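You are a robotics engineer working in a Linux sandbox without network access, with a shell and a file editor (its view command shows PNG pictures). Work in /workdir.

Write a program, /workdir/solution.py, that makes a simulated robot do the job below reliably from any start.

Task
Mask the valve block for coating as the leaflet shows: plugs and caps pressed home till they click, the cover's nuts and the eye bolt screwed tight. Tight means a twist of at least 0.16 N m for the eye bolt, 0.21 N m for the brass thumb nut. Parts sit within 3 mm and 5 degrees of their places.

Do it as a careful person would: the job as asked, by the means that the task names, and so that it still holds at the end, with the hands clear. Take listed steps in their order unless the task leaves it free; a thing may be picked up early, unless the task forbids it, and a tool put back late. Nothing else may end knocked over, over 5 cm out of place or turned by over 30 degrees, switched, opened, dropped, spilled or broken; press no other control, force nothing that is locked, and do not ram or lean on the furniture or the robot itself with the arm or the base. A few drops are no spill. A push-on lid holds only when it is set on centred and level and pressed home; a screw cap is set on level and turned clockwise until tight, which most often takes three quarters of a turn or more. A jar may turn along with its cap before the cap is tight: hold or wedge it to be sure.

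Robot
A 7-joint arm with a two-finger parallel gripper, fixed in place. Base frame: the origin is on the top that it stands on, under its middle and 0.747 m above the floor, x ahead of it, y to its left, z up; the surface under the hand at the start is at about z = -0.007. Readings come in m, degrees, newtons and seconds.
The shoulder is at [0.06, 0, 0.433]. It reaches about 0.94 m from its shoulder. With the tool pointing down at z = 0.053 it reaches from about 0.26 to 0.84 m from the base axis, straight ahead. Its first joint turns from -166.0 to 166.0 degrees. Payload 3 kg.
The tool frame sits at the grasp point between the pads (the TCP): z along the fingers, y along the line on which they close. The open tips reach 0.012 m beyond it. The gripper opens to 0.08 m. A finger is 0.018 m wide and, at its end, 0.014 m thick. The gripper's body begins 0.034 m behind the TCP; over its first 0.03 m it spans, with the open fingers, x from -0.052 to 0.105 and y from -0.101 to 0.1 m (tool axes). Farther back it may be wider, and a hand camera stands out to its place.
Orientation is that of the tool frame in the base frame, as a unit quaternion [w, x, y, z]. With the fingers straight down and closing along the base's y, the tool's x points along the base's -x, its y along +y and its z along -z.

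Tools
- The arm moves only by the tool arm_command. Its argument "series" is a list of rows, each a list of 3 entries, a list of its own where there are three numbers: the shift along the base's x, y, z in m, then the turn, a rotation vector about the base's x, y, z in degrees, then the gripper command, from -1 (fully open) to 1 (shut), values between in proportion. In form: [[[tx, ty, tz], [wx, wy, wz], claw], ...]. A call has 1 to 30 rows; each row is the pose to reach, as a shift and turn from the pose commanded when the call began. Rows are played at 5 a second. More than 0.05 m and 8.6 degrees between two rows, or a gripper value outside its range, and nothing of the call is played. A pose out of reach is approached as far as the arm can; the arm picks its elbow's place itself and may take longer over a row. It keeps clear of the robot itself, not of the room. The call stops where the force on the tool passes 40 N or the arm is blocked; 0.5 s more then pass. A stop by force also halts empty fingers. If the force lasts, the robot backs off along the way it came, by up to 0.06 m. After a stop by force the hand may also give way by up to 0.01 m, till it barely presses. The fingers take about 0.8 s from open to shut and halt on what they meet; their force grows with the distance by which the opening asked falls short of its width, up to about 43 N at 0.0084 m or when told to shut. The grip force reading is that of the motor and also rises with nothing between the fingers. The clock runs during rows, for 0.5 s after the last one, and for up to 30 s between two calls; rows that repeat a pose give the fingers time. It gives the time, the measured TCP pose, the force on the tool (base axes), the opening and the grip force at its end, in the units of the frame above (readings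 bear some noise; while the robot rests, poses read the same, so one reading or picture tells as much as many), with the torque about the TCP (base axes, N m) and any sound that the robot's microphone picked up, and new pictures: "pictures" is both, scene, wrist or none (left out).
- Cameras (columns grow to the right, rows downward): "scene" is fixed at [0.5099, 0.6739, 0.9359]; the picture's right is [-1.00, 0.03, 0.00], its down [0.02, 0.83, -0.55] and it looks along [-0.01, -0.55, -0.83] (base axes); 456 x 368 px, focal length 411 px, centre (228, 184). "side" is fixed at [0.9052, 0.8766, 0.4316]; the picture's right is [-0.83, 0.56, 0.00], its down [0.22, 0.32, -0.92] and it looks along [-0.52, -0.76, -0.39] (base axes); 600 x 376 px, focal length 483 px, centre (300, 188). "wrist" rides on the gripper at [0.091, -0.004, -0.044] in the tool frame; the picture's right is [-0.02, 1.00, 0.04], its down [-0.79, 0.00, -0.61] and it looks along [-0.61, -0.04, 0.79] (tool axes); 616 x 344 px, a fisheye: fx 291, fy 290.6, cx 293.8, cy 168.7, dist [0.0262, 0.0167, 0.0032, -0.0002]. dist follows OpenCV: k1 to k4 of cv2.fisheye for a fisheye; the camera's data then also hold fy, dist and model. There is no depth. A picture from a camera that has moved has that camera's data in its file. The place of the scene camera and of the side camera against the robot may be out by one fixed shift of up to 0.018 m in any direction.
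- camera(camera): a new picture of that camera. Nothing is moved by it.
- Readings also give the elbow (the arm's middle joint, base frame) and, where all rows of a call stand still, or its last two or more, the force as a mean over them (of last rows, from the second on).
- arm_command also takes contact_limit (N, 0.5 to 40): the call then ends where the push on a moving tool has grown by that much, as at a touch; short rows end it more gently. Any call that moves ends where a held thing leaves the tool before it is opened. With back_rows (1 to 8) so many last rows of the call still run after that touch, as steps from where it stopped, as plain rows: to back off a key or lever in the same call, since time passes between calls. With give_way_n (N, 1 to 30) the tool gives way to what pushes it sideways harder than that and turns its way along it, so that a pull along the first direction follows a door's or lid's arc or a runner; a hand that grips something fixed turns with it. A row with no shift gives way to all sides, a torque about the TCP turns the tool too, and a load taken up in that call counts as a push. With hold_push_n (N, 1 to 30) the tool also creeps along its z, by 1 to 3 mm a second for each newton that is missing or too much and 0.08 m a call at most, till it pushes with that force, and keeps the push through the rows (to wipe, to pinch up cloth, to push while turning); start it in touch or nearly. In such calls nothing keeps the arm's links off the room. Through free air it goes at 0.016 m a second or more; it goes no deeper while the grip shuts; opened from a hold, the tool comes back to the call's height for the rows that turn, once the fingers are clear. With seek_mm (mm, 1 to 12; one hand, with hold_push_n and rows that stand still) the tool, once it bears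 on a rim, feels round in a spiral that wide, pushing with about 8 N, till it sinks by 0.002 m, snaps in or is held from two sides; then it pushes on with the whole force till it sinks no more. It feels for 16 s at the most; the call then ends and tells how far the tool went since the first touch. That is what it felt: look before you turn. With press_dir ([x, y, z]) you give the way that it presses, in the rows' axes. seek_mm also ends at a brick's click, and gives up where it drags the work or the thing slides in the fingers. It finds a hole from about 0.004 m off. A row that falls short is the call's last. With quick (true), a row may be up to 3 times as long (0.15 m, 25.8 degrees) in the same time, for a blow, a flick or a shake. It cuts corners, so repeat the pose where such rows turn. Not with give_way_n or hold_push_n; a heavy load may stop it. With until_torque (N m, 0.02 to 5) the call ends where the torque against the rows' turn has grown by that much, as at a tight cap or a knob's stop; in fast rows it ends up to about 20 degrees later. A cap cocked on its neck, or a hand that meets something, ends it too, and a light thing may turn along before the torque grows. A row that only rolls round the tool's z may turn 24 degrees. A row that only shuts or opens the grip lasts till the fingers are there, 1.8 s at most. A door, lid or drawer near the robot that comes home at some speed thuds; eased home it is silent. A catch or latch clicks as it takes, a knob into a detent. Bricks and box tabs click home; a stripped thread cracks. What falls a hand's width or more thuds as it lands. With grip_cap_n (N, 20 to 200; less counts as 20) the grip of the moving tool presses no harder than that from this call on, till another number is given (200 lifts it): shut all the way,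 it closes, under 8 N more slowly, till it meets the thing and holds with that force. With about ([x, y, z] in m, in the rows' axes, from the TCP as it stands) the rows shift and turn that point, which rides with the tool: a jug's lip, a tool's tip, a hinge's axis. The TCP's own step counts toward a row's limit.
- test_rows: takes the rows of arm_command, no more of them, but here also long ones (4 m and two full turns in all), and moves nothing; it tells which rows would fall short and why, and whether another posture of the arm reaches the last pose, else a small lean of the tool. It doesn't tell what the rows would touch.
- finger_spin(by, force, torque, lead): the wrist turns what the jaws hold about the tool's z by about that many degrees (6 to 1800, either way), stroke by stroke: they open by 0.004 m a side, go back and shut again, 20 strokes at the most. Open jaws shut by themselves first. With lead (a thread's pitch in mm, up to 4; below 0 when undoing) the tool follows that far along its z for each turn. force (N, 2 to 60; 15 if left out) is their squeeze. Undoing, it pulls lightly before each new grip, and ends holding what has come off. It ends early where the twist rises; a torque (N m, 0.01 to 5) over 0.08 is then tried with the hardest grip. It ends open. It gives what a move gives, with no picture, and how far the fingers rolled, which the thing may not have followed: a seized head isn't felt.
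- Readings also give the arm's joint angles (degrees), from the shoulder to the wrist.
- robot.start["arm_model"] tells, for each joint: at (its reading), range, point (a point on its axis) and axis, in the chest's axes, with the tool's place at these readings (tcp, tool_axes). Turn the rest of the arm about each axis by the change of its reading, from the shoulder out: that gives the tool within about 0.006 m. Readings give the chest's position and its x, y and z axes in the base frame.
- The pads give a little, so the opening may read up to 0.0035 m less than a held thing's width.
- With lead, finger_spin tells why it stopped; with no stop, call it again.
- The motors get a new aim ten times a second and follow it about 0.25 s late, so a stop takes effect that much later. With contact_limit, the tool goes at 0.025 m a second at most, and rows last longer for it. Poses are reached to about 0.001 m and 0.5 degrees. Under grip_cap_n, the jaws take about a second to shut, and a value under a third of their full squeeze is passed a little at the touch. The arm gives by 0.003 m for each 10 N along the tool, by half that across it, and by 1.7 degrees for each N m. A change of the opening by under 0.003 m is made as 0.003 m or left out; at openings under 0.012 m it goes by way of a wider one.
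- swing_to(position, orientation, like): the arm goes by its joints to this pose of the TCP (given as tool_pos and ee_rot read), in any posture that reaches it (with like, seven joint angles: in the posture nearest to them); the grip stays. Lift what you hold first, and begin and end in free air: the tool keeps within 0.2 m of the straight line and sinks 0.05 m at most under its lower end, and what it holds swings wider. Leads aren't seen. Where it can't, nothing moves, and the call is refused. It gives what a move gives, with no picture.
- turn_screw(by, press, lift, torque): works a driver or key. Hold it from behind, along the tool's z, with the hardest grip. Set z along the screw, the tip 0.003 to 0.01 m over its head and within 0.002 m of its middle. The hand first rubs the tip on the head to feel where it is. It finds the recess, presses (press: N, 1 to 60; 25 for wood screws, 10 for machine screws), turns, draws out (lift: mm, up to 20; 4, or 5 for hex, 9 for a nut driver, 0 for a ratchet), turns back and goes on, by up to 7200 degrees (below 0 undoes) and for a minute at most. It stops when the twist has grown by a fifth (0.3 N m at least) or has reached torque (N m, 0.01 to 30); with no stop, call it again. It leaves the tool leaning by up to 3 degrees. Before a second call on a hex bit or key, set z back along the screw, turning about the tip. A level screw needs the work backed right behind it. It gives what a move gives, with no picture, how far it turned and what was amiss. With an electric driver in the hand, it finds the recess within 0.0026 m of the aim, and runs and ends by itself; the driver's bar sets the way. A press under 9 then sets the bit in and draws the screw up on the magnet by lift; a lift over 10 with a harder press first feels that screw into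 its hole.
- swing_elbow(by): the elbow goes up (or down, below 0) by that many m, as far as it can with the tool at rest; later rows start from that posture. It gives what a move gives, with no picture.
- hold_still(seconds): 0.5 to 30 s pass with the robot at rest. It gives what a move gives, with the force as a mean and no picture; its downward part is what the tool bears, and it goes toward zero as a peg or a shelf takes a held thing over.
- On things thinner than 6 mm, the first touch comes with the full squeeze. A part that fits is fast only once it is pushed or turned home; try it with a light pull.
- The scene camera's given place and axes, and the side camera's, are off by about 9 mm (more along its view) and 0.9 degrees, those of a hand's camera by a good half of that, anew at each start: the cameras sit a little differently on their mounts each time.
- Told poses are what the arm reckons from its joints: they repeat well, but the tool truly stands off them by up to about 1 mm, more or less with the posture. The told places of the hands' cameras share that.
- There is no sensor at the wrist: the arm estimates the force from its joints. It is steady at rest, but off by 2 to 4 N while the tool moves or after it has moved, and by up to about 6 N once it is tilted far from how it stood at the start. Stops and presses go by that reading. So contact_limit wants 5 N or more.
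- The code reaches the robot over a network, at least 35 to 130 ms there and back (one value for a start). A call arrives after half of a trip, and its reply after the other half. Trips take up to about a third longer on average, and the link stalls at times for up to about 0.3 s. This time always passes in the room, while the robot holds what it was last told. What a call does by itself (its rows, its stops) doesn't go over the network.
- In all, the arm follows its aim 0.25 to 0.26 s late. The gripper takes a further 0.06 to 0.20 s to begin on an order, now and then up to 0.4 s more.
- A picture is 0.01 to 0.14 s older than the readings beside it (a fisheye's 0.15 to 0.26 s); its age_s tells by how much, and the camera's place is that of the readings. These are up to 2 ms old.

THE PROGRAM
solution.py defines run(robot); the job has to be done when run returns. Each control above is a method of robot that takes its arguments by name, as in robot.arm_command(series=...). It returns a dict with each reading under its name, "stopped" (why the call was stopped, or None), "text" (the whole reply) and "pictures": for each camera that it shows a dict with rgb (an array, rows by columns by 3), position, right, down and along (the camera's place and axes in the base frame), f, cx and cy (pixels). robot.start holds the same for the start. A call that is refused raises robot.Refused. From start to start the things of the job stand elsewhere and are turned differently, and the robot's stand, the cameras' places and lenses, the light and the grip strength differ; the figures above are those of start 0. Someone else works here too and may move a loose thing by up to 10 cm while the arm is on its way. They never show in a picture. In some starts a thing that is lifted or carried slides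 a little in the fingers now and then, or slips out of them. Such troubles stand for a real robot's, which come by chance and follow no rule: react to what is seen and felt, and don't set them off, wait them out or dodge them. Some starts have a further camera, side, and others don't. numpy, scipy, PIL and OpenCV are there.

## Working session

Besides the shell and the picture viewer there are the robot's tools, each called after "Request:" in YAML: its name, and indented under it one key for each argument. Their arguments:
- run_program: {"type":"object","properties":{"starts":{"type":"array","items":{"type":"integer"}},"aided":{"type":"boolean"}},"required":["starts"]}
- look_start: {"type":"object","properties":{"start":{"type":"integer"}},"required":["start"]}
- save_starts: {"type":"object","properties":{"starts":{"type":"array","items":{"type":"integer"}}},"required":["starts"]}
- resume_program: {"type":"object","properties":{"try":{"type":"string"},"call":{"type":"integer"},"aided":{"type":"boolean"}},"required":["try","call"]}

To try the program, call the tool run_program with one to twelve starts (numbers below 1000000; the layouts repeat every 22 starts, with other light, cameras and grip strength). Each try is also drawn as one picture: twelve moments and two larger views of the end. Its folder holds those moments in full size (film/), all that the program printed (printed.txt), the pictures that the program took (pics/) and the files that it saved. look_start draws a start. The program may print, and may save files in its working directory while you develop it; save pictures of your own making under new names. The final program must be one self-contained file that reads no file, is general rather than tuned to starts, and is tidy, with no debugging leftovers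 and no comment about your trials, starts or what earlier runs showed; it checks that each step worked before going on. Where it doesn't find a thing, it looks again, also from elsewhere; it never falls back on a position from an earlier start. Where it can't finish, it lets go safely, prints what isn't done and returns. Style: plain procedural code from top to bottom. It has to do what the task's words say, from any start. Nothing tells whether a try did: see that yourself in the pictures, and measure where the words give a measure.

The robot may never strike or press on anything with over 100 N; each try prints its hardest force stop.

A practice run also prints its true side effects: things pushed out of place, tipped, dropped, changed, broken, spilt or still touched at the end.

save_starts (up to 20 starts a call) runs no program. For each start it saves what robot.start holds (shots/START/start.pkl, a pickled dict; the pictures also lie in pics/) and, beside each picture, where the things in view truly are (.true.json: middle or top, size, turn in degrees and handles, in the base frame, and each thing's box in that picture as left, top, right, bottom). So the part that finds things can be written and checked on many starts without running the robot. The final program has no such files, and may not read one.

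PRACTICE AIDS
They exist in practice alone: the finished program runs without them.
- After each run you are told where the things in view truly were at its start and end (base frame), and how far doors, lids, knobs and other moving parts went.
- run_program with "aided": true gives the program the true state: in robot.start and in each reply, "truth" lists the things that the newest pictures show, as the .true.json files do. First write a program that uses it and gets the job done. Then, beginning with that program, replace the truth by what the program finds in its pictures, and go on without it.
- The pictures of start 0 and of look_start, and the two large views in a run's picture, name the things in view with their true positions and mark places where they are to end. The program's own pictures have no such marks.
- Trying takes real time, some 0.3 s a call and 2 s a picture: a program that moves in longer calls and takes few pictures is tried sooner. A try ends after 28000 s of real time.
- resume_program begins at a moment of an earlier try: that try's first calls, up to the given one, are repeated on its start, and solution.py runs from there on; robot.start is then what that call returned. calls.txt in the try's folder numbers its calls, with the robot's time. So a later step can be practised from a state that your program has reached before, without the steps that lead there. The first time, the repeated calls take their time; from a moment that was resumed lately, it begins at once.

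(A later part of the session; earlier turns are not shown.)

```bash
cd /workdir && cat src/l_find.py src/lz_draw.py src/m_handle.py
```

```text
# ---------------------------------------------------------------- finding a part

def is_good_fit(kind, score):
    return score > {'eye bolt': 0.55, 'nut': 0.62}.get(kind, 0.75)


def likeliest(job, views, kinds, near):
    """The best fit among the given kinds, with some favour for a kind's usual tilt: (overlap, pose, kind)."""
    fits = [(score, T, kind) for kind in kinds for score, T in fit_resting(job, views, kind, near)]
    return max(fits, key=lambda fit: fit[0] + 0.03 * (abs(tilt_of(fit[1]) - KINDS[fit[2]].tilts[0]) < 1))


def mouth_darkness(job, view, T, end):
    """How much darker than its rim the middle of a cap's end is."""
    light = [sample(view.log, project(view, to_base(T, job.size * circle(radius) + UP * end)))[:, :2].mean(-1)
             for radius in (0.002, 0.0055)]
    return np.median(light[1]) - np.median(light[0])


def with_mouth_found(job, view, T):
    """A cap's pose, turned end for end if the view shows that its mouth is at the other end."""
    top = height_of(job, 'cap')
    top_is_seen = to_local(T, view.T[:3, 3])[2] > top / 2
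    mouth_is_seen = mouth_darkness(job, view, T, top * top_is_seen) > 0.15
    return T @ pose(turn('y', 180), UP * top) if top_is_seen == mouth_is_seen else T


def by_its_holes(job, view, kind, T):
    """The pose of an upright nut or cover, refined by the holes in its top; None where none is seen."""
    radius, places = (0.0045, (-0.0347, 0.0347)) if kind == 'cover' else (0.0037, (0,))
    expected = [to_base(T, (0, job.size * y, height_of(job, kind))) for y in places]
    pairs = [(at, measure_hole(view, at, job.size * radius, 0.004)) for at in expected]
    pairs = np.array([pair for pair in pairs if pair[1] is not None])
    if len(pairs) == 0:
        return None
    before, after = pairs.mean(0)
    yaw = np.diff([bearing(line) for line in pairs[-1] - pairs[0]])[0]
    return pose(turn('z', yaw), after) @ pose(at=-before) @ T


def has_holes_up(kind, T):
    return kind in ('nut', 'cover') and tilt_of(T) < 20


def inspect(job, part):
    """Looks closely at a part, from above and then from one end, to learn what it is and how it lies."""
    distance = 0.2 if part.kind == 'cover' else 0.15
    part.T = part.seat = None
    views = [look_at(job, part.at, distance)]
    update_parts(job, views[0])
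    score, T, kind = likeliest(job, views, ('cap', 'nut') if part.kind == 'cap' else [part.kind], part.at)
    if is_good_fit(kind, score + 0.05) and kind != 'cover':
        along = unit(T[:3, 2] * [1, 1, 0] + 0.01 * part.at)
        at = middle_of(job, kind, T)
        views.append(look_at(job, at, 0.13, [UP + 1.2 * along, UP - 1.2 * along]))
        score, T, kind = likeliest(job, views, [kind], at)
    if not is_good_fit(kind, score):
        raise Trouble(f'no {part.kind} is to be made out where one was seen')
    if kind == 'cap':
        T = with_mouth_found(job, views[1], T)
    refined = by_its_holes(job, views[0], kind, T) if has_holes_up(kind, T) else None
    part.kind, part.T = kind, T if refined is None else refined
    part.at, part.trust, part.misses = middle_of(job, kind, part.T), 4, 0
    part.seat = first(seat for seat in job.seats if np.allclose(seat_pose(job, seat), T))
    extend_room(job, part.at)
    if part not in job.parts:
        job.parts.append(part)


def candidates(job, kind):
    """The parts not yet fitted that may be of a kind, the most promising first."""
    parts = [part for part in job.parts if not is_fitted(job, part)
             and (part.kind == kind or (part.kind, kind, part.T is None) == ('cap', 'nut', True))]
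    return sorted(parts, key=lambda part: (part.misses // 2, not on_block(job, part.at), not part.seat,
                                           part.misses + part.failures, part.trust < 2, length(part.at - job.middle)))


def search(job, kind):
    """Looks over the bench until a further part of a kind turns up."""
    known = candidates(job, kind)
    x, y, _ = to_local(job.block, job.tool[:3, 3])
    places = [(x, y, UP, 0.3), (x, y)] + sorted(
        [(a, b) for a in (-0.3, -0.1, 0.1, 0.3, 0.5) for b in (-0.25, -0.05, 0.12)],
        key=lambda place: np.hypot(place[0] - x, place[1] - y))
    for place in places:
        try:
            update_parts(job, overview(job, *place))
        except Trouble:
            continue
        if any(part not in known for part in candidates(job, kind)):
            return


def find_part(job, kind):
    """A part of a kind that stands in an open seat, or else a loose one, inspected."""
    for searches in range(4):
        if searches:
            search(job, kind)
        for _ in range(12):
            part = first(part for part in candidates(job, kind) if part.misses < 2 + searches)
            if part is None:
                break
            try:
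                if not (part.seat and kind in TIGHT):
                    inspect(job, part)
            except Trouble:
                part.misses += 1
            if part.T is not None and part.kind == kind:
                return part
    raise Trouble(f'no {kind} is to be found that can be fitted')


# ---------------------------------------------------------------- drawing the block along

def stand_gap(job, block, places):
    """How far places in the block's frame are from under the robot's stand."""
    return box_distance(padded(STAND[0], UP), to_base(block, job.size * np.array(places))).min()


def room_to_work(job, block):
    """The room, up to 0.025 m, that the stand leaves the hand as it turns over the studs or holds the cover."""
    return min(stand_gap(job, block, STUD_PLACES) - 0.04, stand_gap(job, block, (-0.2, 0, 0)), 0.025)


def displacement(job, block):
    """How far the block is from its first place, as a share of what is allowed."""
    change = inverse(job.first_block) @ block
    return max(length(change[:3, 3]) / 0.05, abs(bearing(change[:, 0])) / 30)


def block_pulls(job, merit):
    """Yields ways to draw the block by a stud: (merit, the stud's foot, the pull, the block's pose after it)."""
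    skin = to_local(job.block, box_skin(block_body(job), 0.04))
    loose = np.reshape([part.at for part in job.parts if not on_block(job, part.at)], (-1, 3))
    for stud, direction, far in product(job.size * STUD_PLACES, circle(1, 24), np.arange(0.01, 0.125, 0.01)):
        lever, pull = job.block[:3, :3] @ stud, far * direction
        R = turn_by(np.degrees(np.cross(lever, pull)) / (lever @ lever + (BLOCK[0] / 2) ** 2))
        after = pose(R @ job.block[:3, :3], job.block[:3, 3] + lever + pull - R @ lever)
        if all(box_distance(solid, to_base(after, skin)).min() > 0.008 for solid in (job.leaflet, job.holder)):
            jostled = np.all(np.abs(to_local(after, loose)) < job.size * BLOCK / 2 + 0.02, 1).sum()
            yield merit(after) - 0.05 * far - 0.005 * jostled, job.block[:3, 3] + lever, pull, after


def draw_block(job, merit):
    """Draws the block by a stud to where a function of its pose, in metres, is highest."""
    heading, pitch = (v.ravel() for v in np.meshgrid(np.arange(0, 360, 15.0), [0, -20, -40]))
    pulls = [found for found in block_pulls(job, merit) if found[0] > merit(job.block)]
    solids = STAND + [padded(job.leaflet, 0.015), job.holder]
    for _, stud, pull, after in sorted(pulls, key=lambda found: -found[0])[:40]:
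        grips = pose(tool_turn(heading, pitch), stud + UP * 0.022)
        clear = hand_gaps(job, solids, shifted(grips, pull), [0.028] * len(grips)) > 0.004
        costs = np.abs(wrapped(heading + 90 - bearing(pull), 180)) / 45 - pitch / 40
        way = first(from_overhead(job, None, grips[clear], 0.028, costs[clear]))
        if way:
            set_fingers(job, way.opening)
            travel(job, way.above, way.q)
            approach(job, way.T)
            set_fingers(job, 0)
            move(job, shifted(way.T, pull), 0.004)
            set_fingers(job, way.opening)
            place_block(job, after)
            rise(job)
            return check_block(job)
    raise Trouble('the block cannot be drawn to a better place')


def put_block_back(job):
    """Draws the block back towards its first place, but not so far that its parts meet the stand."""
    def merit(block):
        return min(0.05 * (1 - displacement(job, block)), stand_gap(job, block, STUD_PLACES) - 0.016)

    for _ in range(4):
        if displacement(job, job.block) < 0.9:
            return
        draw_block(job, merit)
    raise Trouble('the block is not back in its place')


# ---------------------------------------------------------------- taking, laying and setting parts

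def sink(job, T, limit, step=0.004):
    """Goes slowly to a pose, or till the tool touches something; gives the height left to go."""
    move(job, T, step, contact_limit=limit)
    return job.tool[2, 3] - T[2, 3]


def rise(job, by=HOVER):
    reply = move(job, shifted(job.aim, UP * by), 0.012)
    if reply['stopped']:
        raise Trouble(f'the hand could not rise: {reply["stopped"]}')


def check_held(job):
    if job.opening < 0.004:
        raise Trouble(f'the {job.held.kind} is not between the fingers')


def grip(job, kind):
    if kind == 'cap':
        set_fingers(job, grip_width(job, kind) - 0.0035, 20)
    else:
        set_fingers(job, 0, 200 if kind in ('cover', 'nut') else 20)


def grip_lightly(job):
    """A soft cap goes onto its stud only while it is round, so it is gripped anew till it is barely squeezed."""
    width = grip_width(job, 'cap')
    for attempt in range(10):
        if attempt:
            set_fingers(job, width + 0.006)
        set_fingers(job, width - 0.0012 - 0.0002 * (attempt % 3))
        stay(job, 1)
        if job.squeeze > 1.5 and job.opening > width - 0.0017 - 0.0001 * attempt:
            return


def seen_again(job, view, part):
    """A part's pose as a view shows it now, if it still lies about as it did."""
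    def placed(p):
        return pose(turn('z', p[2]), part.at + [p[0], p[1], 0]) @ shifted(part.T, -part.at)

    shows_turn = part.kind == 'cover' or 20 < tilt_of(part.T) < 150
    score, p = refit(job, view, part.kind, placed, [0.001, 0.001, 3 * shows_turn])
    if length(p[:2]) > 0.006 or abs(p[2]) > 12 or not (score is None or is_good_fit(part.kind, score + 0.1)):
        update_parts(job, view)
        raise Trouble(f'the {part.kind} no longer lies as it did')
    refined = by_its_holes(job, view, part.kind, part.T) if part.kind == 'cover' else None
    return placed(p) if refined is None else refined


def pick(job, part, way, lightly=False):
    """Takes a part and lifts it, after a last look at it."""
    set_fingers(job, way.opening)
    travel(job, way.above, way.q)
    view, in_hand = look(job), inverse(way.T) @ part.T
    if part.seat:
        check_standing(job, view, part)
    T = way.T if part.seat else seen_again(job, view, part) @ inverse(in_hand)
    approach(job, T)
    job.held, job.rest_turn, part.seat = part, T[:3, :3], None
    job.in_hand = shifted(in_hand, to_local(job.tool, T[:3, 3]) * [1, 0, 1])
    if lightly:
        grip_lightly(job)
    else:
        grip(job, part.kind)
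    rise(job)
    check_held(job)


def let_go(job, seat=None):
    """Opens the fingers, notes where the part is left, and lifts the hand clear."""
    part, T = job.held, job.tool @ job.in_hand
    if seat:
        T[:3, 3] = seat_pose(job, seat)[:3, 3]
    set_fingers(job, job.opening + 0.009)
    job.held, part.seat, part.T, part.at = None, seat, T, middle_of(job, part.kind, T)
    rise(job)


def lay_down(job, seat=None):
    way = way_to_lay(job, seat)
    travel(job, way.above, way.q)
    check_held(job)
    sink(job, way.T, 7)
    let_go(job)


def make_room(job, part):
    """Lays the nearest loose neighbour of a part elsewhere, or else draws the block away from it."""
    def room(block):
        gap = box_distance(block_body(job), to_base(job.block, to_local(block, part.at)))
        return min(gap - 0.07, room_to_work(job, block))

    for other in sorted(job.parts, key=lambda other: length(other.at - part.at)):
        if other is not part and not other.seat and length(other.at - part.at) < 0.13:
            inspect(job, other)
            way = way_to_shift(job, other)
            if way:
                pick(job, other, way)
                return lay_down(job)
    if on_block(job, part.at):
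        raise Trouble(f'the hand cannot get at the {part.kind}')
    draw_block(job, room)


def take_for(job, part, seat):
    """Gets a part into the hand with a grip that suits its seat. On the way it may have to be
    turned over, or laid where the hand can take it so."""
    for _ in range(7):
        fitting = way_to_fit(job, part, seat)
        if fitting and not needs_turning(part.kind, part.T):
            return pick(job, part, fitting, lightly=part.kind == 'cap')
        way = fitting or way_to_shift(job, part)
        if way:
            pick(job, part, way)
            job.rest_turn = righted(job) if fitting else job.rest_turn
            lay_down(job, seat)
        else:
            make_room(job, part)
        inspect(job, part)
    raise Trouble(f'the {part.kind} will not lie so that it can be fitted')


def cap_slide(job):
    """How far the held cap has slid up in the fingers, by its outline in the hand camera's picture."""
    T, slides = job.tool @ job.in_hand, np.arange(-0.006, 0.0145, 0.0005)
    crop = part_crop(job, look(job), 'cap', middle_of(job, 'cap', T))
    masks = [silhouette(crop, shape(job, 'cap'), shifted(T, UP * by)) > 0 for by in slides]
    best = np.argmax([outline_match(crop, mask) + crop.votes[mask].sum() / mask.sum() for mask in masks])
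    if crop.votes[masks[best]].sum() <= 0:
        raise Trouble('the cap is not to be seen between the fingers')
    return slides[best]


def slip_over_stud(job, T, depth):
    """Lowers a cap over its stud. Its grip is too light to feel a miss, which shows as a slide instead."""
    slide = cap_slide(job)
    approach(job, shifted(T, UP * (depth + 0.004 - slide)))
    move(job, shifted(T, UP * (depth - 0.009 - slide)), 0.002)
    if cap_slide(job) - slide > max(0.6 * (T[2, 3] + depth - slide - job.tool[2, 3]), 0.002):
        raise Trouble('the cap does not go onto its stud')
    move(job, shifted(T, UP * 0.003), 0.003)


def feel_into_seat(job, T, depth):
    """Lowers the held part into its seat, and feels around for it if the part bears on the rim.
    The eye bolt tips easily in the fingers, so with it that is a last resort."""
    part, opening, enough = job.held, job.opening, np.clip(0.004, 0.35 * depth, 0.6 * depth)
    approach(job, shifted(T, UP * (depth + 0.008)))
    left = sink(job, T, 8, 0.002)
    if left > enough and (part.kind != 'eye bolt' or part.failures > 1):
        stay(job, 5, hold_push_n=8, seek_mm=4, press_dir=[0, 0, -1])
        left = sink(job, shifted(job.aim, UP * (T - job.aim)[2, 3]), 8, 0.002)
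    if left > enough or abs(job.opening - opening) > 0.003:
        raise Trouble(f'the {part.kind} does not go into its place')


def set_in(job, seat):
    """Carries the held part to its seat, lowers it in and lets go."""
    way = way_to_seat(job, job.held, seat, job.in_hand)
    if way is None:
        raise Trouble(f'the {seat.kind} cannot be brought to its place in this grip')
    travel(job, way.above, way.q)
    check_held(job)
    depth = job.size * (seat.rim - seat.at[2])
    job.clicked = False
    if seat.kind == 'cap':
        slip_over_stud(job, way.T, depth)
    else:
        feel_into_seat(job, way.T, depth)
    let_go(job, seat)
```

```bash
cd /workdir && cat src/n_fasten.py src/o_main.py dev_tail.py devlib.py S.sh Q.sh ed.py V.py
```

```text
# ---------------------------------------------------------------- pressing and screwing home

THREAD_PITCH = 0.00125


def check_standing(job, view, part):
    """Makes sure that a view shows the part's colour where its head should be."""
    crop = part_crop(job, view, part.kind, part.at)
    head = silhouette(crop, shape(job, part.kind)[-1:], part.T) > 0
    if np.sum(crop.votes[head] > 0) < 0.6 * np.sum(crop.free[head]):
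        part.seat = None
        raise Trouble(f'the {part.kind} is not seen to stand in its place')


def home_pose(job, part):
    return shifted(part.T, UP * (job.block[2, 3] + job.size * ORDER[part.kind][1] - part.T[2, 3]))


def press_home(job, part):
    """Presses on a plug or cap with the shut fingers, harder each time, till it clicks."""
    top = to_base(home_pose(job, part), UP * height_of(job, part.kind))
    heading, pitch = (v.ravel() for v in np.meshgrid(np.arange(0, 360, 15.0), [0, -15, 15, -30]))
    R = tool_turn(heading, pitch)
    tips = np.c_[0.009 * np.sign(pitch), 0 * pitch, 0 * pitch + TIP]
    way = first(from_overhead(job, part, pose(R, top - np.einsum('nij,nj->ni', R, tips)), 0, np.abs(pitch) / 5))
    if way is None:
        raise Trouble(f'the hand cannot get over the {part.kind}')
    travel(job, way.above, way.q)
    set_fingers(job, 0)
    check_standing(job, look(job), part)
    for force in (20, 28, 35):
        if job.clicked:
            break
        approach(job, shifted(way.T, UP * 0.005))
        sink(job, shifted(way.T, -UP * 0.01), force, 0.001)
        rise(job)
    if not job.clicked:
        raise Trouble(f'the {part.kind} does not click home')


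def roll(job, way, angle, sinking, **options):
    """Rolls the upright tool clockwise by an angle; gives the reason if it was stopped."""
    start, count = bearing(job.aim[:, 0]), int(abs(angle) / 23) + 1
    rows = [[[0, 0, float(-share * sinking)], [0, 0, float(-share * angle)], job.claw]
            for share in np.arange(1, count + 1) / count]
    aim = pose(turn('z', -angle) @ job.aim[:3, :3], job.aim[:3, 3] - UP * sinking)
    stopped = call(job, 'arm_command', aim, series=rows, **options)['stopped']
    way.rolled += angle / 2 + wrapped(start - bearing(job.aim[:, 0]) - angle / 2)
    return stopped


def room_to_roll(job, part, way, sense):
    """How far the things around let the open hand roll from a grip, clockwise (1) or back (-1)."""
    solids = obstacles(job, part)
    for angle in range(5, 365, 5):
        if hand_clearance(job, way.T @ pose(turn('z', sense * angle)), way.opening, solids) < 0.0025:
            return angle - 5
    return np.inf


def free_roll(job, way, q, sense):
    """How much farther the hand can roll in a posture, clockwise (1) or back (-1)."""
    return max(min(way.room[sense] - sense * way.rolled, abs(job.limits[6, max(sense, 0)] - q[6]) - 15), 0)


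def way_to_screw(job, part):
    """The upright grip on a nut or the eye bolt that allows the longest strokes."""
    is_nut, home = part.kind == 'nut', home_pose(job, part)
    spins = range(0, 360, 20) if is_nut else (90, 270)
    grips = [shifted(home @ grasp(job, part.kind, 0, spin), UP * (0.002 if is_nut else 0.015)) for spin in spins]
    ways = list(islice(from_overhead(job, part, grips, grip_width(job, part.kind) + 0.009), 6))
    for way in ways:
        way.rolled, way.room = 0, {sense: room_to_roll(job, part, way, sense) for sense in (1, -1)}
        way.sweep = sum(free_roll(job, way, way.q, sense) for sense in (1, -1))
    way = max(ways, key=lambda other: min(other.sweep, 230) - other.cost, default=None)
    if way is None or way.sweep < (40 if is_nut else 125):
        raise Trouble(f'the hand has no room to turn the {part.kind}')
    return way


def wind_back(job, part, way, needed):
    """Centres the open hand and, if it cannot roll on by the angle needed, rolls it back.
    For the eye bolt it goes back by half a turn, so that the fingers meet the ring's faces again."""
    centred = way.T @ pose(turn('z', way.rolled))
    if not np.allclose(job.aim[:2], centred[:2], atol=1e-5):
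        move(job, centred, 0.004)
    if free_roll(job, way, job.q, 1) < needed:
        back = min(free_roll(job, way, job.q, -1), 300 if part.kind == 'nut' else 180)
        if roll(job, way, -back, (job.aim - way.T)[2, 3]):
            raise Trouble(f'the hand met something beside the {part.kind}')


def stroke(job, part, way, angle):
    """Turns a part clockwise in one grip, by up to an angle, or till the twist is well over that of a
    tight one. Gives the reason if it was stopped, and the opening before and after."""
    is_nut = part.kind == 'nut'
    wind_back(job, part, way, way.sweep / 2 if is_nut else max(way.sweep / 2 - 90, 10))
    start, ahead = way.rolled, min(free_roll(job, way, job.q, 1), angle)
    before = set_fingers(job, 0, 200 if is_nut else 20)['opening']
    if before < 0.004:
        part.seat = None
    if part.seat is None or ahead < 5:
        raise Trouble(f'the fingers get no hold to turn the {part.kind}')
    stopped = roll(job, way, ahead, THREAD_PITCH * ahead / 360, until_torque=(3 if is_nut else 2) * TIGHT[part.kind])
    after = job.opening
    set_fingers(job, way.opening)
    part.turned += way.rolled - start
    part.T = part.T @ pose(turn('z', start - way.rolled))
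    return stopped, before, after


def wind(job, part, way, angle):
    """Turns a nut by an angle, stroke by stroke, or till a stroke is stopped."""
    goal, stopped = part.turned + angle, None
    while part.turned < goal - 5 and not stopped:
        stopped = stroke(job, part, way, max(goal - part.turned, 45))[0]


def bears_twist(job, part, way):
    """Whether a nut withstands the twist at which it counts as tight."""
    wind_back(job, part, way, 35)
    start = bearing(job.aim[:, 0])
    reply = call(job, 'finger_spin', by=35, force=60, torque=TIGHT[part.kind], lead=1000 * THREAD_PITCH)
    job.aim = job.tool
    way.rolled += wrapped(start - bearing(job.aim[:, 0]))
    return 'torque' in str(reply['stopped'])


def tighten_nut(job, part, way):
    """Runs a nut down till it has twice borne the twist. Brisk strokes, in which the fingers slip
    over it, draw it tighter than that."""
    wind(job, part, way, 5.7 * 360 - part.turned)
    proofs = 0
    for _ in range(14):
        wind(job, part, way, 120)
        if proofs == 2:
            return True
        proofs += bears_twist(job, part, way)
    return False


def tighten_eye_bolt(job, part, way):
    """Turns the eye bolt till the twist ends a stroke, and its ring stands so fast that it pries the fingers apart."""
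    thickness, angle = np.inf, 180
    for _ in range(45):
        stopped, before, after = stroke(job, part, way, angle)
        thickness = min(thickness, before, after)
        pried = after > thickness + 0.0006
        if (pried and 'torque' in str(stopped)) or after > thickness + 0.002:
            return True
        angle = 25 if pried else 180
    return False


def screw_home(job, part):
    way = way_to_screw(job, part)
    travel(job, way.above, way.q)
    set_fingers(job, way.opening)
    if part.kind == 'nut' and not part.turned:
        check_standing(job, look(job), part)
    approach(job, way.T)
    tight = tighten_nut(job, part, way) if part.kind == 'nut' else tighten_eye_bolt(job, part, way)
    rise(job)
    if not tight:
        raise Trouble(f'the {part.kind} does not come tight')
    if part.turned < 4 * 360:
        raise Trouble(f'the {part.kind} binds before it is down')


# ---------------------------------------------------------------- the job

def difficulty(job, part, seat):
    return min([cost for _, cost in fitting_grasps(job, part, part.T, seat)], default=np.inf)


def bring_to_seat(job, part):
    """Sets a part into the open seat that is hardest to get at, if need be by way of the easiest."""
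    seats = [seat for seat in job.seats if seat.kind == part.kind]
    costs = [difficulty(job, part, seat) for seat in seats]
    stages = [seats[np.argmax(costs)]]
    if min(costs) < max(costs) == np.inf:
        stages = [seats[np.argmin(costs)]] + (stages if tilt_of(part.T) > 20 else [])
    for seat in stages:
        take_for(job, part, seat)
        set_in(job, seat)
    part.failures = part.turned = 0


def fasten(job, part):
    if part.kind in TIGHT:
        screw_home(job, part)
    elif part.kind != 'cover':
        press_home(job, part)
    part.T = home_pose(job, part)
    job.filled.add(part.seat.hole)
    job.seats.remove(part.seat)


def free_the_hand(job):
    """Gets the hand clear and empty, looks where a part may have fallen, and how things stand on the block."""
    carried, (x, y, _) = job.held, to_local(job.block, job.tool[:3, 3])
    for _ in range(3):
        try:
            rise(job, max(job.block[2, 3] + 0.07 - job.tool[2, 3], 0.002))
            if job.held and job.opening < 0.004:
                job.parts.remove(job.held)
                job.held = None
            if job.held:
                lay_down(job)
            if carried:
                update_parts(job, overview(job, x, y, UP, 0.3))
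            return check_block(job)
        except Trouble as trouble:
            print(f'While freeing the hand: {trouble}.')
            job.failed_postures.append(job.goal)
            carried = None
    raise Trouble('the hand cannot be freed')


def fit_next(job):
    """Fits one more part, of the kind that is next in the order."""
    kind = job.seats[0].kind
    for _ in range(10):
        part = find_part(job, kind)
        try:
            if not part.seat or (part.failures > 1 and not part.turned):
                bring_to_seat(job, part)
            return fasten(job, part)
        except Trouble as trouble:
            print(f'Trying again, since {trouble}.')
            part.failures += 1
            job.failed_postures.append(job.goal)
            free_the_hand(job)
    raise Trouble(f'no try with a {kind} has worked')


def do_the_job(job):
    try:
        survey(job)
    except Trouble as trouble:
        print(f'Looking over the bench again, since {trouble}.')
        job.failed_postures.append(job.goal)
        survey(job)
    if room_to_work(job, job.block) < 0.015:
        draw_block(job, lambda block: room_to_work(job, block))
    fit_next(job)
    while job.seats:
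        free_the_hand(job)
        fit_next(job)
    put_block_back(job)


def run(robot):
    job = new_job(robot)
    try:
        do_the_job(job)
    except (Trouble, TimeUp) as trouble:
        print(f'Stopped, since {trouble}. Not fitted: {", ".join(seat.kind for seat in job.seats) or "nothing"}.')
    job.deadline = np.inf
    try:
        if job.held:
            lay_down(job)
        rise(job)
    except Trouble as trouble:
        print(f'The hand stays where it is, since {trouble}.')

# ---- dev harness
import pickle,time,copy,sys,os
np.set_printoptions(precision=4,suppress=True,linewidth=200)
class Logged:
    def __init__(s,robot,n=0):
        s.r=robot; s.start=robot.start; s.Refused=robot.Refused; s.n=n; s.f=open('log.txt','w',buffering=1); s.last=None; s.t=0
    def __getattr__(s,name):
        def f(**a):
            b={k:v for k,v in a.items() if k not in('series','position','orientation','like')}
            if 'series' in a: b['rows']=(len(a['series']),np.round(np.array(a['series'][-1][0])*1000,1).tolist(),round(float(length(a['series'][-1][1])),1),round(a['series'][-1][2],2))
            try: r=getattr(s.r,name)(**a)
            except s.Refused as e:
                print('REFUSED',name,b,e,file=s.f); raise
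            assert s.t<4500 and s.n<6000
            s.n+=1; s.last=r; s.t=r.get('time_s',s.t)
            if name=='camera': return r
            extra=[l for l in r['text'].split('\n') if l.split(':')[0] not in('time_s','tool_pos','ee_rot','wrist_force','mean force','wrist_torque','opening','gripper_force','joint angles','elbow','chest position','chest axes',"joints allow a turn about the tool's z of")]
            if name=='hold_still' and not extra: return r
            if 'like' in a: b=dict(q=np.round(r['joint angles']).astype(int).tolist(),dq=int(np.abs(np.array(a['like'])-r['joint angles']).max()),err=round(1000*float(length(np.array(a['position'])-r['tool_pos'])),1))
            print(s.n,r['time_s'],name[:5],b,r['tool_pos'],'F',r['wrist_force'],'M',r['wrist_torque'][2],'o',r['opening'],r['gripper_force'],*extra,file=s.f)
            return r
        return f
def say(job,*a): print('   #',*a,file=job.robot.f)
def checkpoint(job,**more):
    r=job.robot; job.robot=None
    pickle.dump((job,more),open(f'ck_{r.n}.pkl','wb')); job.robot=r; say(job,'checkpoint',r.n)
class Unp(pickle.Unpickler):
    def find_class(s,m,n): return Record if n in('Record','SimpleNamespace') else super().find_class(m,n)
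import types
Record.__reduce__=lambda s:(types.SimpleNamespace,(),vars(s))
def restore(robot,path):
    job,more=Unp(open('/workdir/runs/'+path,'rb')).load(); job.robot=Logged(robot,int(path.split('_')[-1][:-4])); take_readings(job,robot.start); job.deadline=job.time+900; return job,more
def true_near(job,at):
    r=job.robot.camera(camera='wrist'); T=r.get('truth') or []
    T=T['things'] if isinstance(T,dict) else T
    if T:
        t=min((t for t in T if t['size'][0]<.11),key=lambda t:length(np.array(t['centre'])-at)); say(job,'TRUE',t['name'],t['centre'],'tilt',t.get('tilt'),'yaw',t.get('yaw'),'blk',(to_local(job.block,t['centre'])*1000).round(1)); return t
def spy(name,show):
    f=globals()[name]
    def g(job,*a,**k):
        try: r=f(job,*a,**k)
        except Trouble as e:
            if not getattr(e,'said',0): say(job,'TROUBLE in',name,e); e.said=1
            raise
        t=show(job,r,*a)
        if t is not None: say(job,name,*t)
        return r
    globals()[name]=g
R3=lambda v:np.round(v,3).tolist()
spy('likeliest',lambda j,r,v,*a:(len(v),r[2],round(r[0],2),'tilt',round(tilt_of(r[1])),R3(middle_of(j,r[2],r[1]))))
spy('mouth_darkness',lambda j,r,v,T,e:(round(r,2),'angle',round(angle_between(to_local(T,v.T[:3,3]),UP)),'call',j.robot.n))
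spy('refit',lambda j,r,*a:(r[0] and round(r[0],2),np.round(r[1]*[1000,1000,1],1)))
for n in ('search',): spy(n,lambda j,r,*a:())
spy('set_in',lambda j,r,*a:(r,))
def slim(v): return dict(vars(v),rgb=np.uint8(v.rgb),log=None,free=v.free>.5)
spy('by_its_holes',lambda j,r,v,k,T:(r is not None and ((r-T)[:2,3]*1000).round(1),))
for n in ('press_home','screw_home','bring_to_seat','free_the_hand','check_standing','find_part'): spy(n,lambda j,r,*a:None)
def truth_of(job,at):
    T=job.robot.last.get('truth') or []
    T=T['things'] if isinstance(T,dict) else T
    T=[t for t in T if t['size'][0]<.11]
    return min(T,key=lambda t:length(np.array(t['centre'])-at)) if T else None
def load_err(job):
    e=middle_of(job,job.held.kind,job.tool@job.in_hand); t=truth_of(job,e)
    return ('err',((t['centre']-e)@turn('z',bearing(job.tool[:,0]))*1000).round(1),t['tilt']) if t else ()
spy('cap_slide',lambda j,r:(round(r*1000,1),*load_err(j),j.opening,j.squeeze,'call',j.robot.n))
_fn=fit_next
def fit_next(job):
    checkpoint(job); say(job,'=====',job.seats[0].kind,job.robot.n,job.robot.t,time.strftime('%H:%M'))
    _fn(job)
_nj=new_job
def new_job(robot): return _nj(Logged(robot))
def blk_d(j,r):
    if r is None: return (None,)
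    D=inverse(j.block)@r; return ((D[:2,3]*1000).round(2),round(bearing(D[:,0]),2))

spy('block_by_holes',lambda j,r,v,g,s:(len(sight_holes(j,v,s,g)[0]),*blk_d(j,r)))
for n in ('inspect','pick','lay_down'): spy(n,lambda j,r,*a:None)
spy('stroke',lambda j,r,p,w,a:(round(p.turned),'sweep',round(w.sweep),'stop',r[1:]) if r[0] else None)
spy('make_room',lambda j,r,*a:())
spy('draw_block',lambda j,r,*a:(R3(j.block[:3,3]),round(bearing(j.block[:,0]),1),round(displacement(j,j.block),2)))
spy('bears_twist',lambda j,r,p,w:(round(p.turned),r))
spy('way_to_shift',lambda j,r,*a:())
spy('righted',lambda j,r:(round(angle_between(r@j.in_hand[:3,2],UP)),round(np.degrees(np.arcsin(-r[2,0])))))
import glob,pickle,sys,time,os,json
import numpy as np, cv2
from sheet import sheet
from truthlib import truth
np.set_printoptions(precision=4,suppress=True,linewidth=200)
_src=''.join(open(f).read() for f in sorted(glob.glob('/workdir/src/*.py')))
open('/tmp/allsrc.py','w').write(_src)
exec(compile(_src,'/tmp/allsrc.py','exec'))
def rpose(r): return pose(Rotation.from_quat(r['ee_rot'],scalar_first=True).as_matrix(),r['tool_pos'])
def lookout(s):
    st,log=pickle.load(open(glob.glob(f'/workdir/runs/00[5-7]_start{s}/log.pkl')[0],'rb'))
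    vs=[]
    for r,p in log:
        v=make_view(p); blank_hand(v,inverse(rpose(r))@v.told,.08,25); vs.append(v)
    return vs
def show(log): return np.clip(np.exp(log)-8,0,255).astype(np.uint8)[...,::-1].copy()
def gray(a,lo,hi): return cv2.cvtColor(np.clip((a-lo)/(hi-lo)*255,0,255).astype(np.uint8),cv2.COLOR_GRAY2BGR)
def pic(f):
    p=json.load(open(f.replace('.png','.json'))); p['rgb']=cv2.imread(f)[...,::-1]
    for k in('position','right','down','along','dist'):
        if k in p:p[k]=np.array(p[k])
    return make_view(p)
def drawbox(im,v,b,col=(0,255,0)):
    import itertools
    C=np.array(list(itertools.product((-1,1),repeat=3)))
    for a in C:
        for c in C:
            if (a!=c).sum()==1:
                P=to_base(b.T,np.linspace(a,c,8)*b.half); cv2.polylines(im,[np.round(project(v,P)*8).astype(np.int32)],False,col,1,cv2.LINE_AA,3)
def bgr(v): return np.clip(v.rgb,0,255).astype(np.uint8)[...,::-1].copy()
def fat(d):
    v=Record(**d); v.rgb=v.rgb.astype(np.float32); v.log=np.log(cv2.GaussianBlur(v.rgb,(0,0),.6)+8); v.free=v.free.astype(np.float32); return v
def loadrun(d):
    job,views,close=pickle.load(open(d+'/log.pkl','rb'))
    return job,[fat(v) for v in views],[(p,fat(a),fat(b)) for p,a,b in close]
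def overlay(j,v,kind,T,at,votes=True):
    c=part_crop(j,v,kind,at); im=bgr(c); im=np.uint8(np.clip(im*min(2.,110/(np.median(im.max(-1))+1)),0,255))
    if votes: cv2.drawContours(im,cv2.findContours(np.uint8(c.votes>0),1,1)[0],-1,(255,0,255),1)
    if T is not None:
        cv2.drawContours(im,cv2.findContours(silhouette(c,shape(j,kind),T),1,1)[0],-1,(255,255,255),1)
        cv2.circle(im,tuple(project(c,T[:3,3]).astype(int).tolist()),2,(0,255,255),-1)
    return im
NAMES={'red':'red','blu':'blue','gre':'green','yel':'cap','bra':'nut','eye':'eye bolt','fla':'cover'}
def text(im,t,y=14): cv2.putText(im,t,(3,y),0,.45,(255,255,255),1); return im
class Unp(pickle.Unpickler):
    def find_class(s,m,n): return Record if n in('Record','SimpleNamespace') else super().find_class(m,n)
def ck(p): return Unp(open('/workdir/runs/'+p,'rb')).load()
def job_at(run,call):
    ns=sorted(int(f.split('_')[-1][:-4]) for f in glob.glob(f'/workdir/runs/{run}/ck_*.pkl'))
    n=max([n for n in ns if n<=call] or ns[:1]); return ck(f'{run}/ck_{n}.pkl')[0]
def view_at(run,call,j=None,opening=.03):
    """first picture taken at or after this call"""
    calls=[int(l.split()[0].rstrip(':.')) for l in open(f'/workdir/runs/{run}/calls.txt') if 'camera' in l]
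    fs=sorted((f for f in glob.glob(f'/workdir/runs/{run}/pics/*_wrist.png') if not os.path.basename(f).startswith('000')),key=lambda f:int(os.path.basename(f).split('_')[0]))
    assert len(fs)==len(calls),(len(fs),len(calls))
    k=next(i for i,c in enumerate(calls) if c>=call); v=pic(fs[k]); v.call=calls[k]
    if j: v.T=v.told@j.camera_fix; blank_hand(v,j.mount@j.camera_fix,opening,5)
    return v
def tile(ims,n,out='v/a.png',scale=1):
    ims=[cv2.resize(i,None,fx=scale,fy=scale,interpolation=cv2.INTER_AREA) for i in ims]
    while len(ims)%n: ims.append(ims[0]*0)
    cv2.imwrite('/workdir/'+out,np.vstack([np.hstack(ims[i:i+n]) for i in range(0,len(ims),n)]))
#!/bin/bash
# S.sh run : per-start summary of parts and troubles
for d in /workdir/runs/$1_start*; do echo; echo == $(basename $d); grep -n "=====\|TROUBLE\|# search" $d/log.txt | sed 's/: *# / /; s/; the commanded.*//; s/TROUBLE in //' | cut -c1-110 | awk '/=====/{printf "%s ",$3":"$(NF-2); next}{k=$0; sub(/^[0-9]+/,"",k); if(k!=last) printf "\n  L%s | ",$0; else printf "+"; last=k}'; done; echo
#!/bin/bash
# Q.sh run from to [width]: compact slice of log.txt by line numbers
sed -n "$2,$3p" /workdir/runs/$1/log.txt | grep -v " hold_" | sed "s/stops so far: [0-9]*, the hardest at [0-9]* N//; s/'//g; s/grip_cap_n/g/; s/contact_limit/cl/; s/until_torque/ut/; s/rows: //; s/arm_c //; s/the force on the tool changed by as much.*/touch/; s/; the commanded.*//; s/, / /g; s/\b0\.\([0-9]\)/.\1/g; s/^ *# /# /" | cut -c1-${4:-150}
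def sub(f,a,b):
    import glob; f=glob.glob(f'/workdir/src/{f}_*.py')[0] if len(f)==1 else f
    s=open(f).read(); assert s.count(a)==1,(f,s.count(a),a); open(f,'w').write(s.replace(a,b))
def redef(f,name,new):
    import glob,re; f=glob.glob(f'/workdir/src/{f}_*.py')[0] if len(f)==1 else f
    s=open(f).read(); a=s.index(f'def {name}('); b=s.index('\n\n\n',a)+3
    open(f,'w').write(s[:a]+(new.strip('\n')+'\n\n\n' if new.strip() else '')+s[b:])
# V.py run:call ...  -> v/a.png
from devlib import *
ims=[]
for a in sys.argv[1:]:
    if ':' in a: run,a=a.split(':')
    v=view_at(run,int(a)); ims.append(text(bgr(v),f'{run} {v.call}'))
tile(ims,min(len(ims),2 if len(ims)<5 else 3),scale=1 if len(ims)<5 else .75)
```

```bash
cd /workdir && bash S.sh 046; ls runs/046_start126 runs/046_start126/film | head -60
```

```text
== 046_start112
red:43 red:100 blue:135 
  L113 inspect no cap is to be made out where one was seen | blue:206 blue:267 green:326 green:383 cap:439 cap:510 cap:574 ++cap:664 cover:754 nut:777 nut:872 eye:988 
== 046_start113
red:42 red:99 blue:157 
  L167 set_in the blue cannot be brought to its place in this grip | +blue:332 blue:368 green:405 
  L409 pick the hand could not rise: stopped in row 3: the held thing left the tool | green:488 cap:543 
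  L559 pick the cap no longer lies as it did | 
  L612 pick the hand could not rise: stopped in row 3: the held thing left the tool | cap:705 cap:768 cap:861 cover:932 nut:956 nut:1054 eye:1152 
== 046_start114
red:42 red:96 blue:151 
  L171 check_standing the blue is not seen to stand in its place | blue:257 blue:310 green:364 green:423 cap:460 cap:551 
  L567 lay_down a swing ended short: the held thing left the tool | cap:687 cap:785 cover:851 nut:871 nut:986 eye:1075 
== 046_start120
red:42 red:95 blue:156 blue:213 blue:267 green:347 green:381 cap:442 cap:511 cap:573 cap:659 cover:717 nut:741 nut:850 
  L787 pick a move ended short: the hand is held back | eye:1001 
== 046_start122
red:43 red:98 blue:152 blue:205 blue:256 
  L252 lay_down a swing ended short: the held thing left the tool | green:313 green:348 cap:403 cap:483 +cap:603 cap:661 +cover:766 
  L795 pick the cover no longer lies as it did | 
  L814 pick the cover is not between the fingers | 
  L830 pick the cover no longer lies as it did | +
  L863 pick the cover is not between the fingers | 
  L875 draw_block the block cannot be drawn to a better place | ++++
== 046_start126
red:56 
  L60 set_in a move ended short: stopped in row 5: the force on the tool changed by as much as was asked | 
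  L64 lay_down a swing ended short: the force on the tool passed its limit at 42 N (the readings are from after t | 
  L87 pick a move ended short: stopped in row 6: the force on the tool changed by as much as was asked | red:155 
  L142 pick a move ended short: stopped in row 5: the force on the tool changed by as much as was asked | ++++
  L229 inspect no red is to be made out where one was seen | 
  L242 pick a move ended short: stopped in row 6: the force on the tool changed by as much as was asked | 
  L260 pick a move ended short: stopped in row 5: the force on the tool changed by as much as was asked | 
  L278 pick a move ended short: stopped in row 6: the force on the tool changed by as much as was asked | +
  L317 pick a move ended short: stopped in row 5: the force on the tool changed by as much as was asked | 
runs/046_start126:
calls.txt
ck_155.pkl
ck_56.pkl
film
film.png
log.txt
pics
printed.txt
solution.py

runs/046_start126/film:
00_0s.png
01_24s.png
02_50s.png
03_79s.png
04_105s.png
05_135s.png
06_171s.png
07_217s.png
08_269s.png
09_334s.png
10_415s.png
11_496s.png
```

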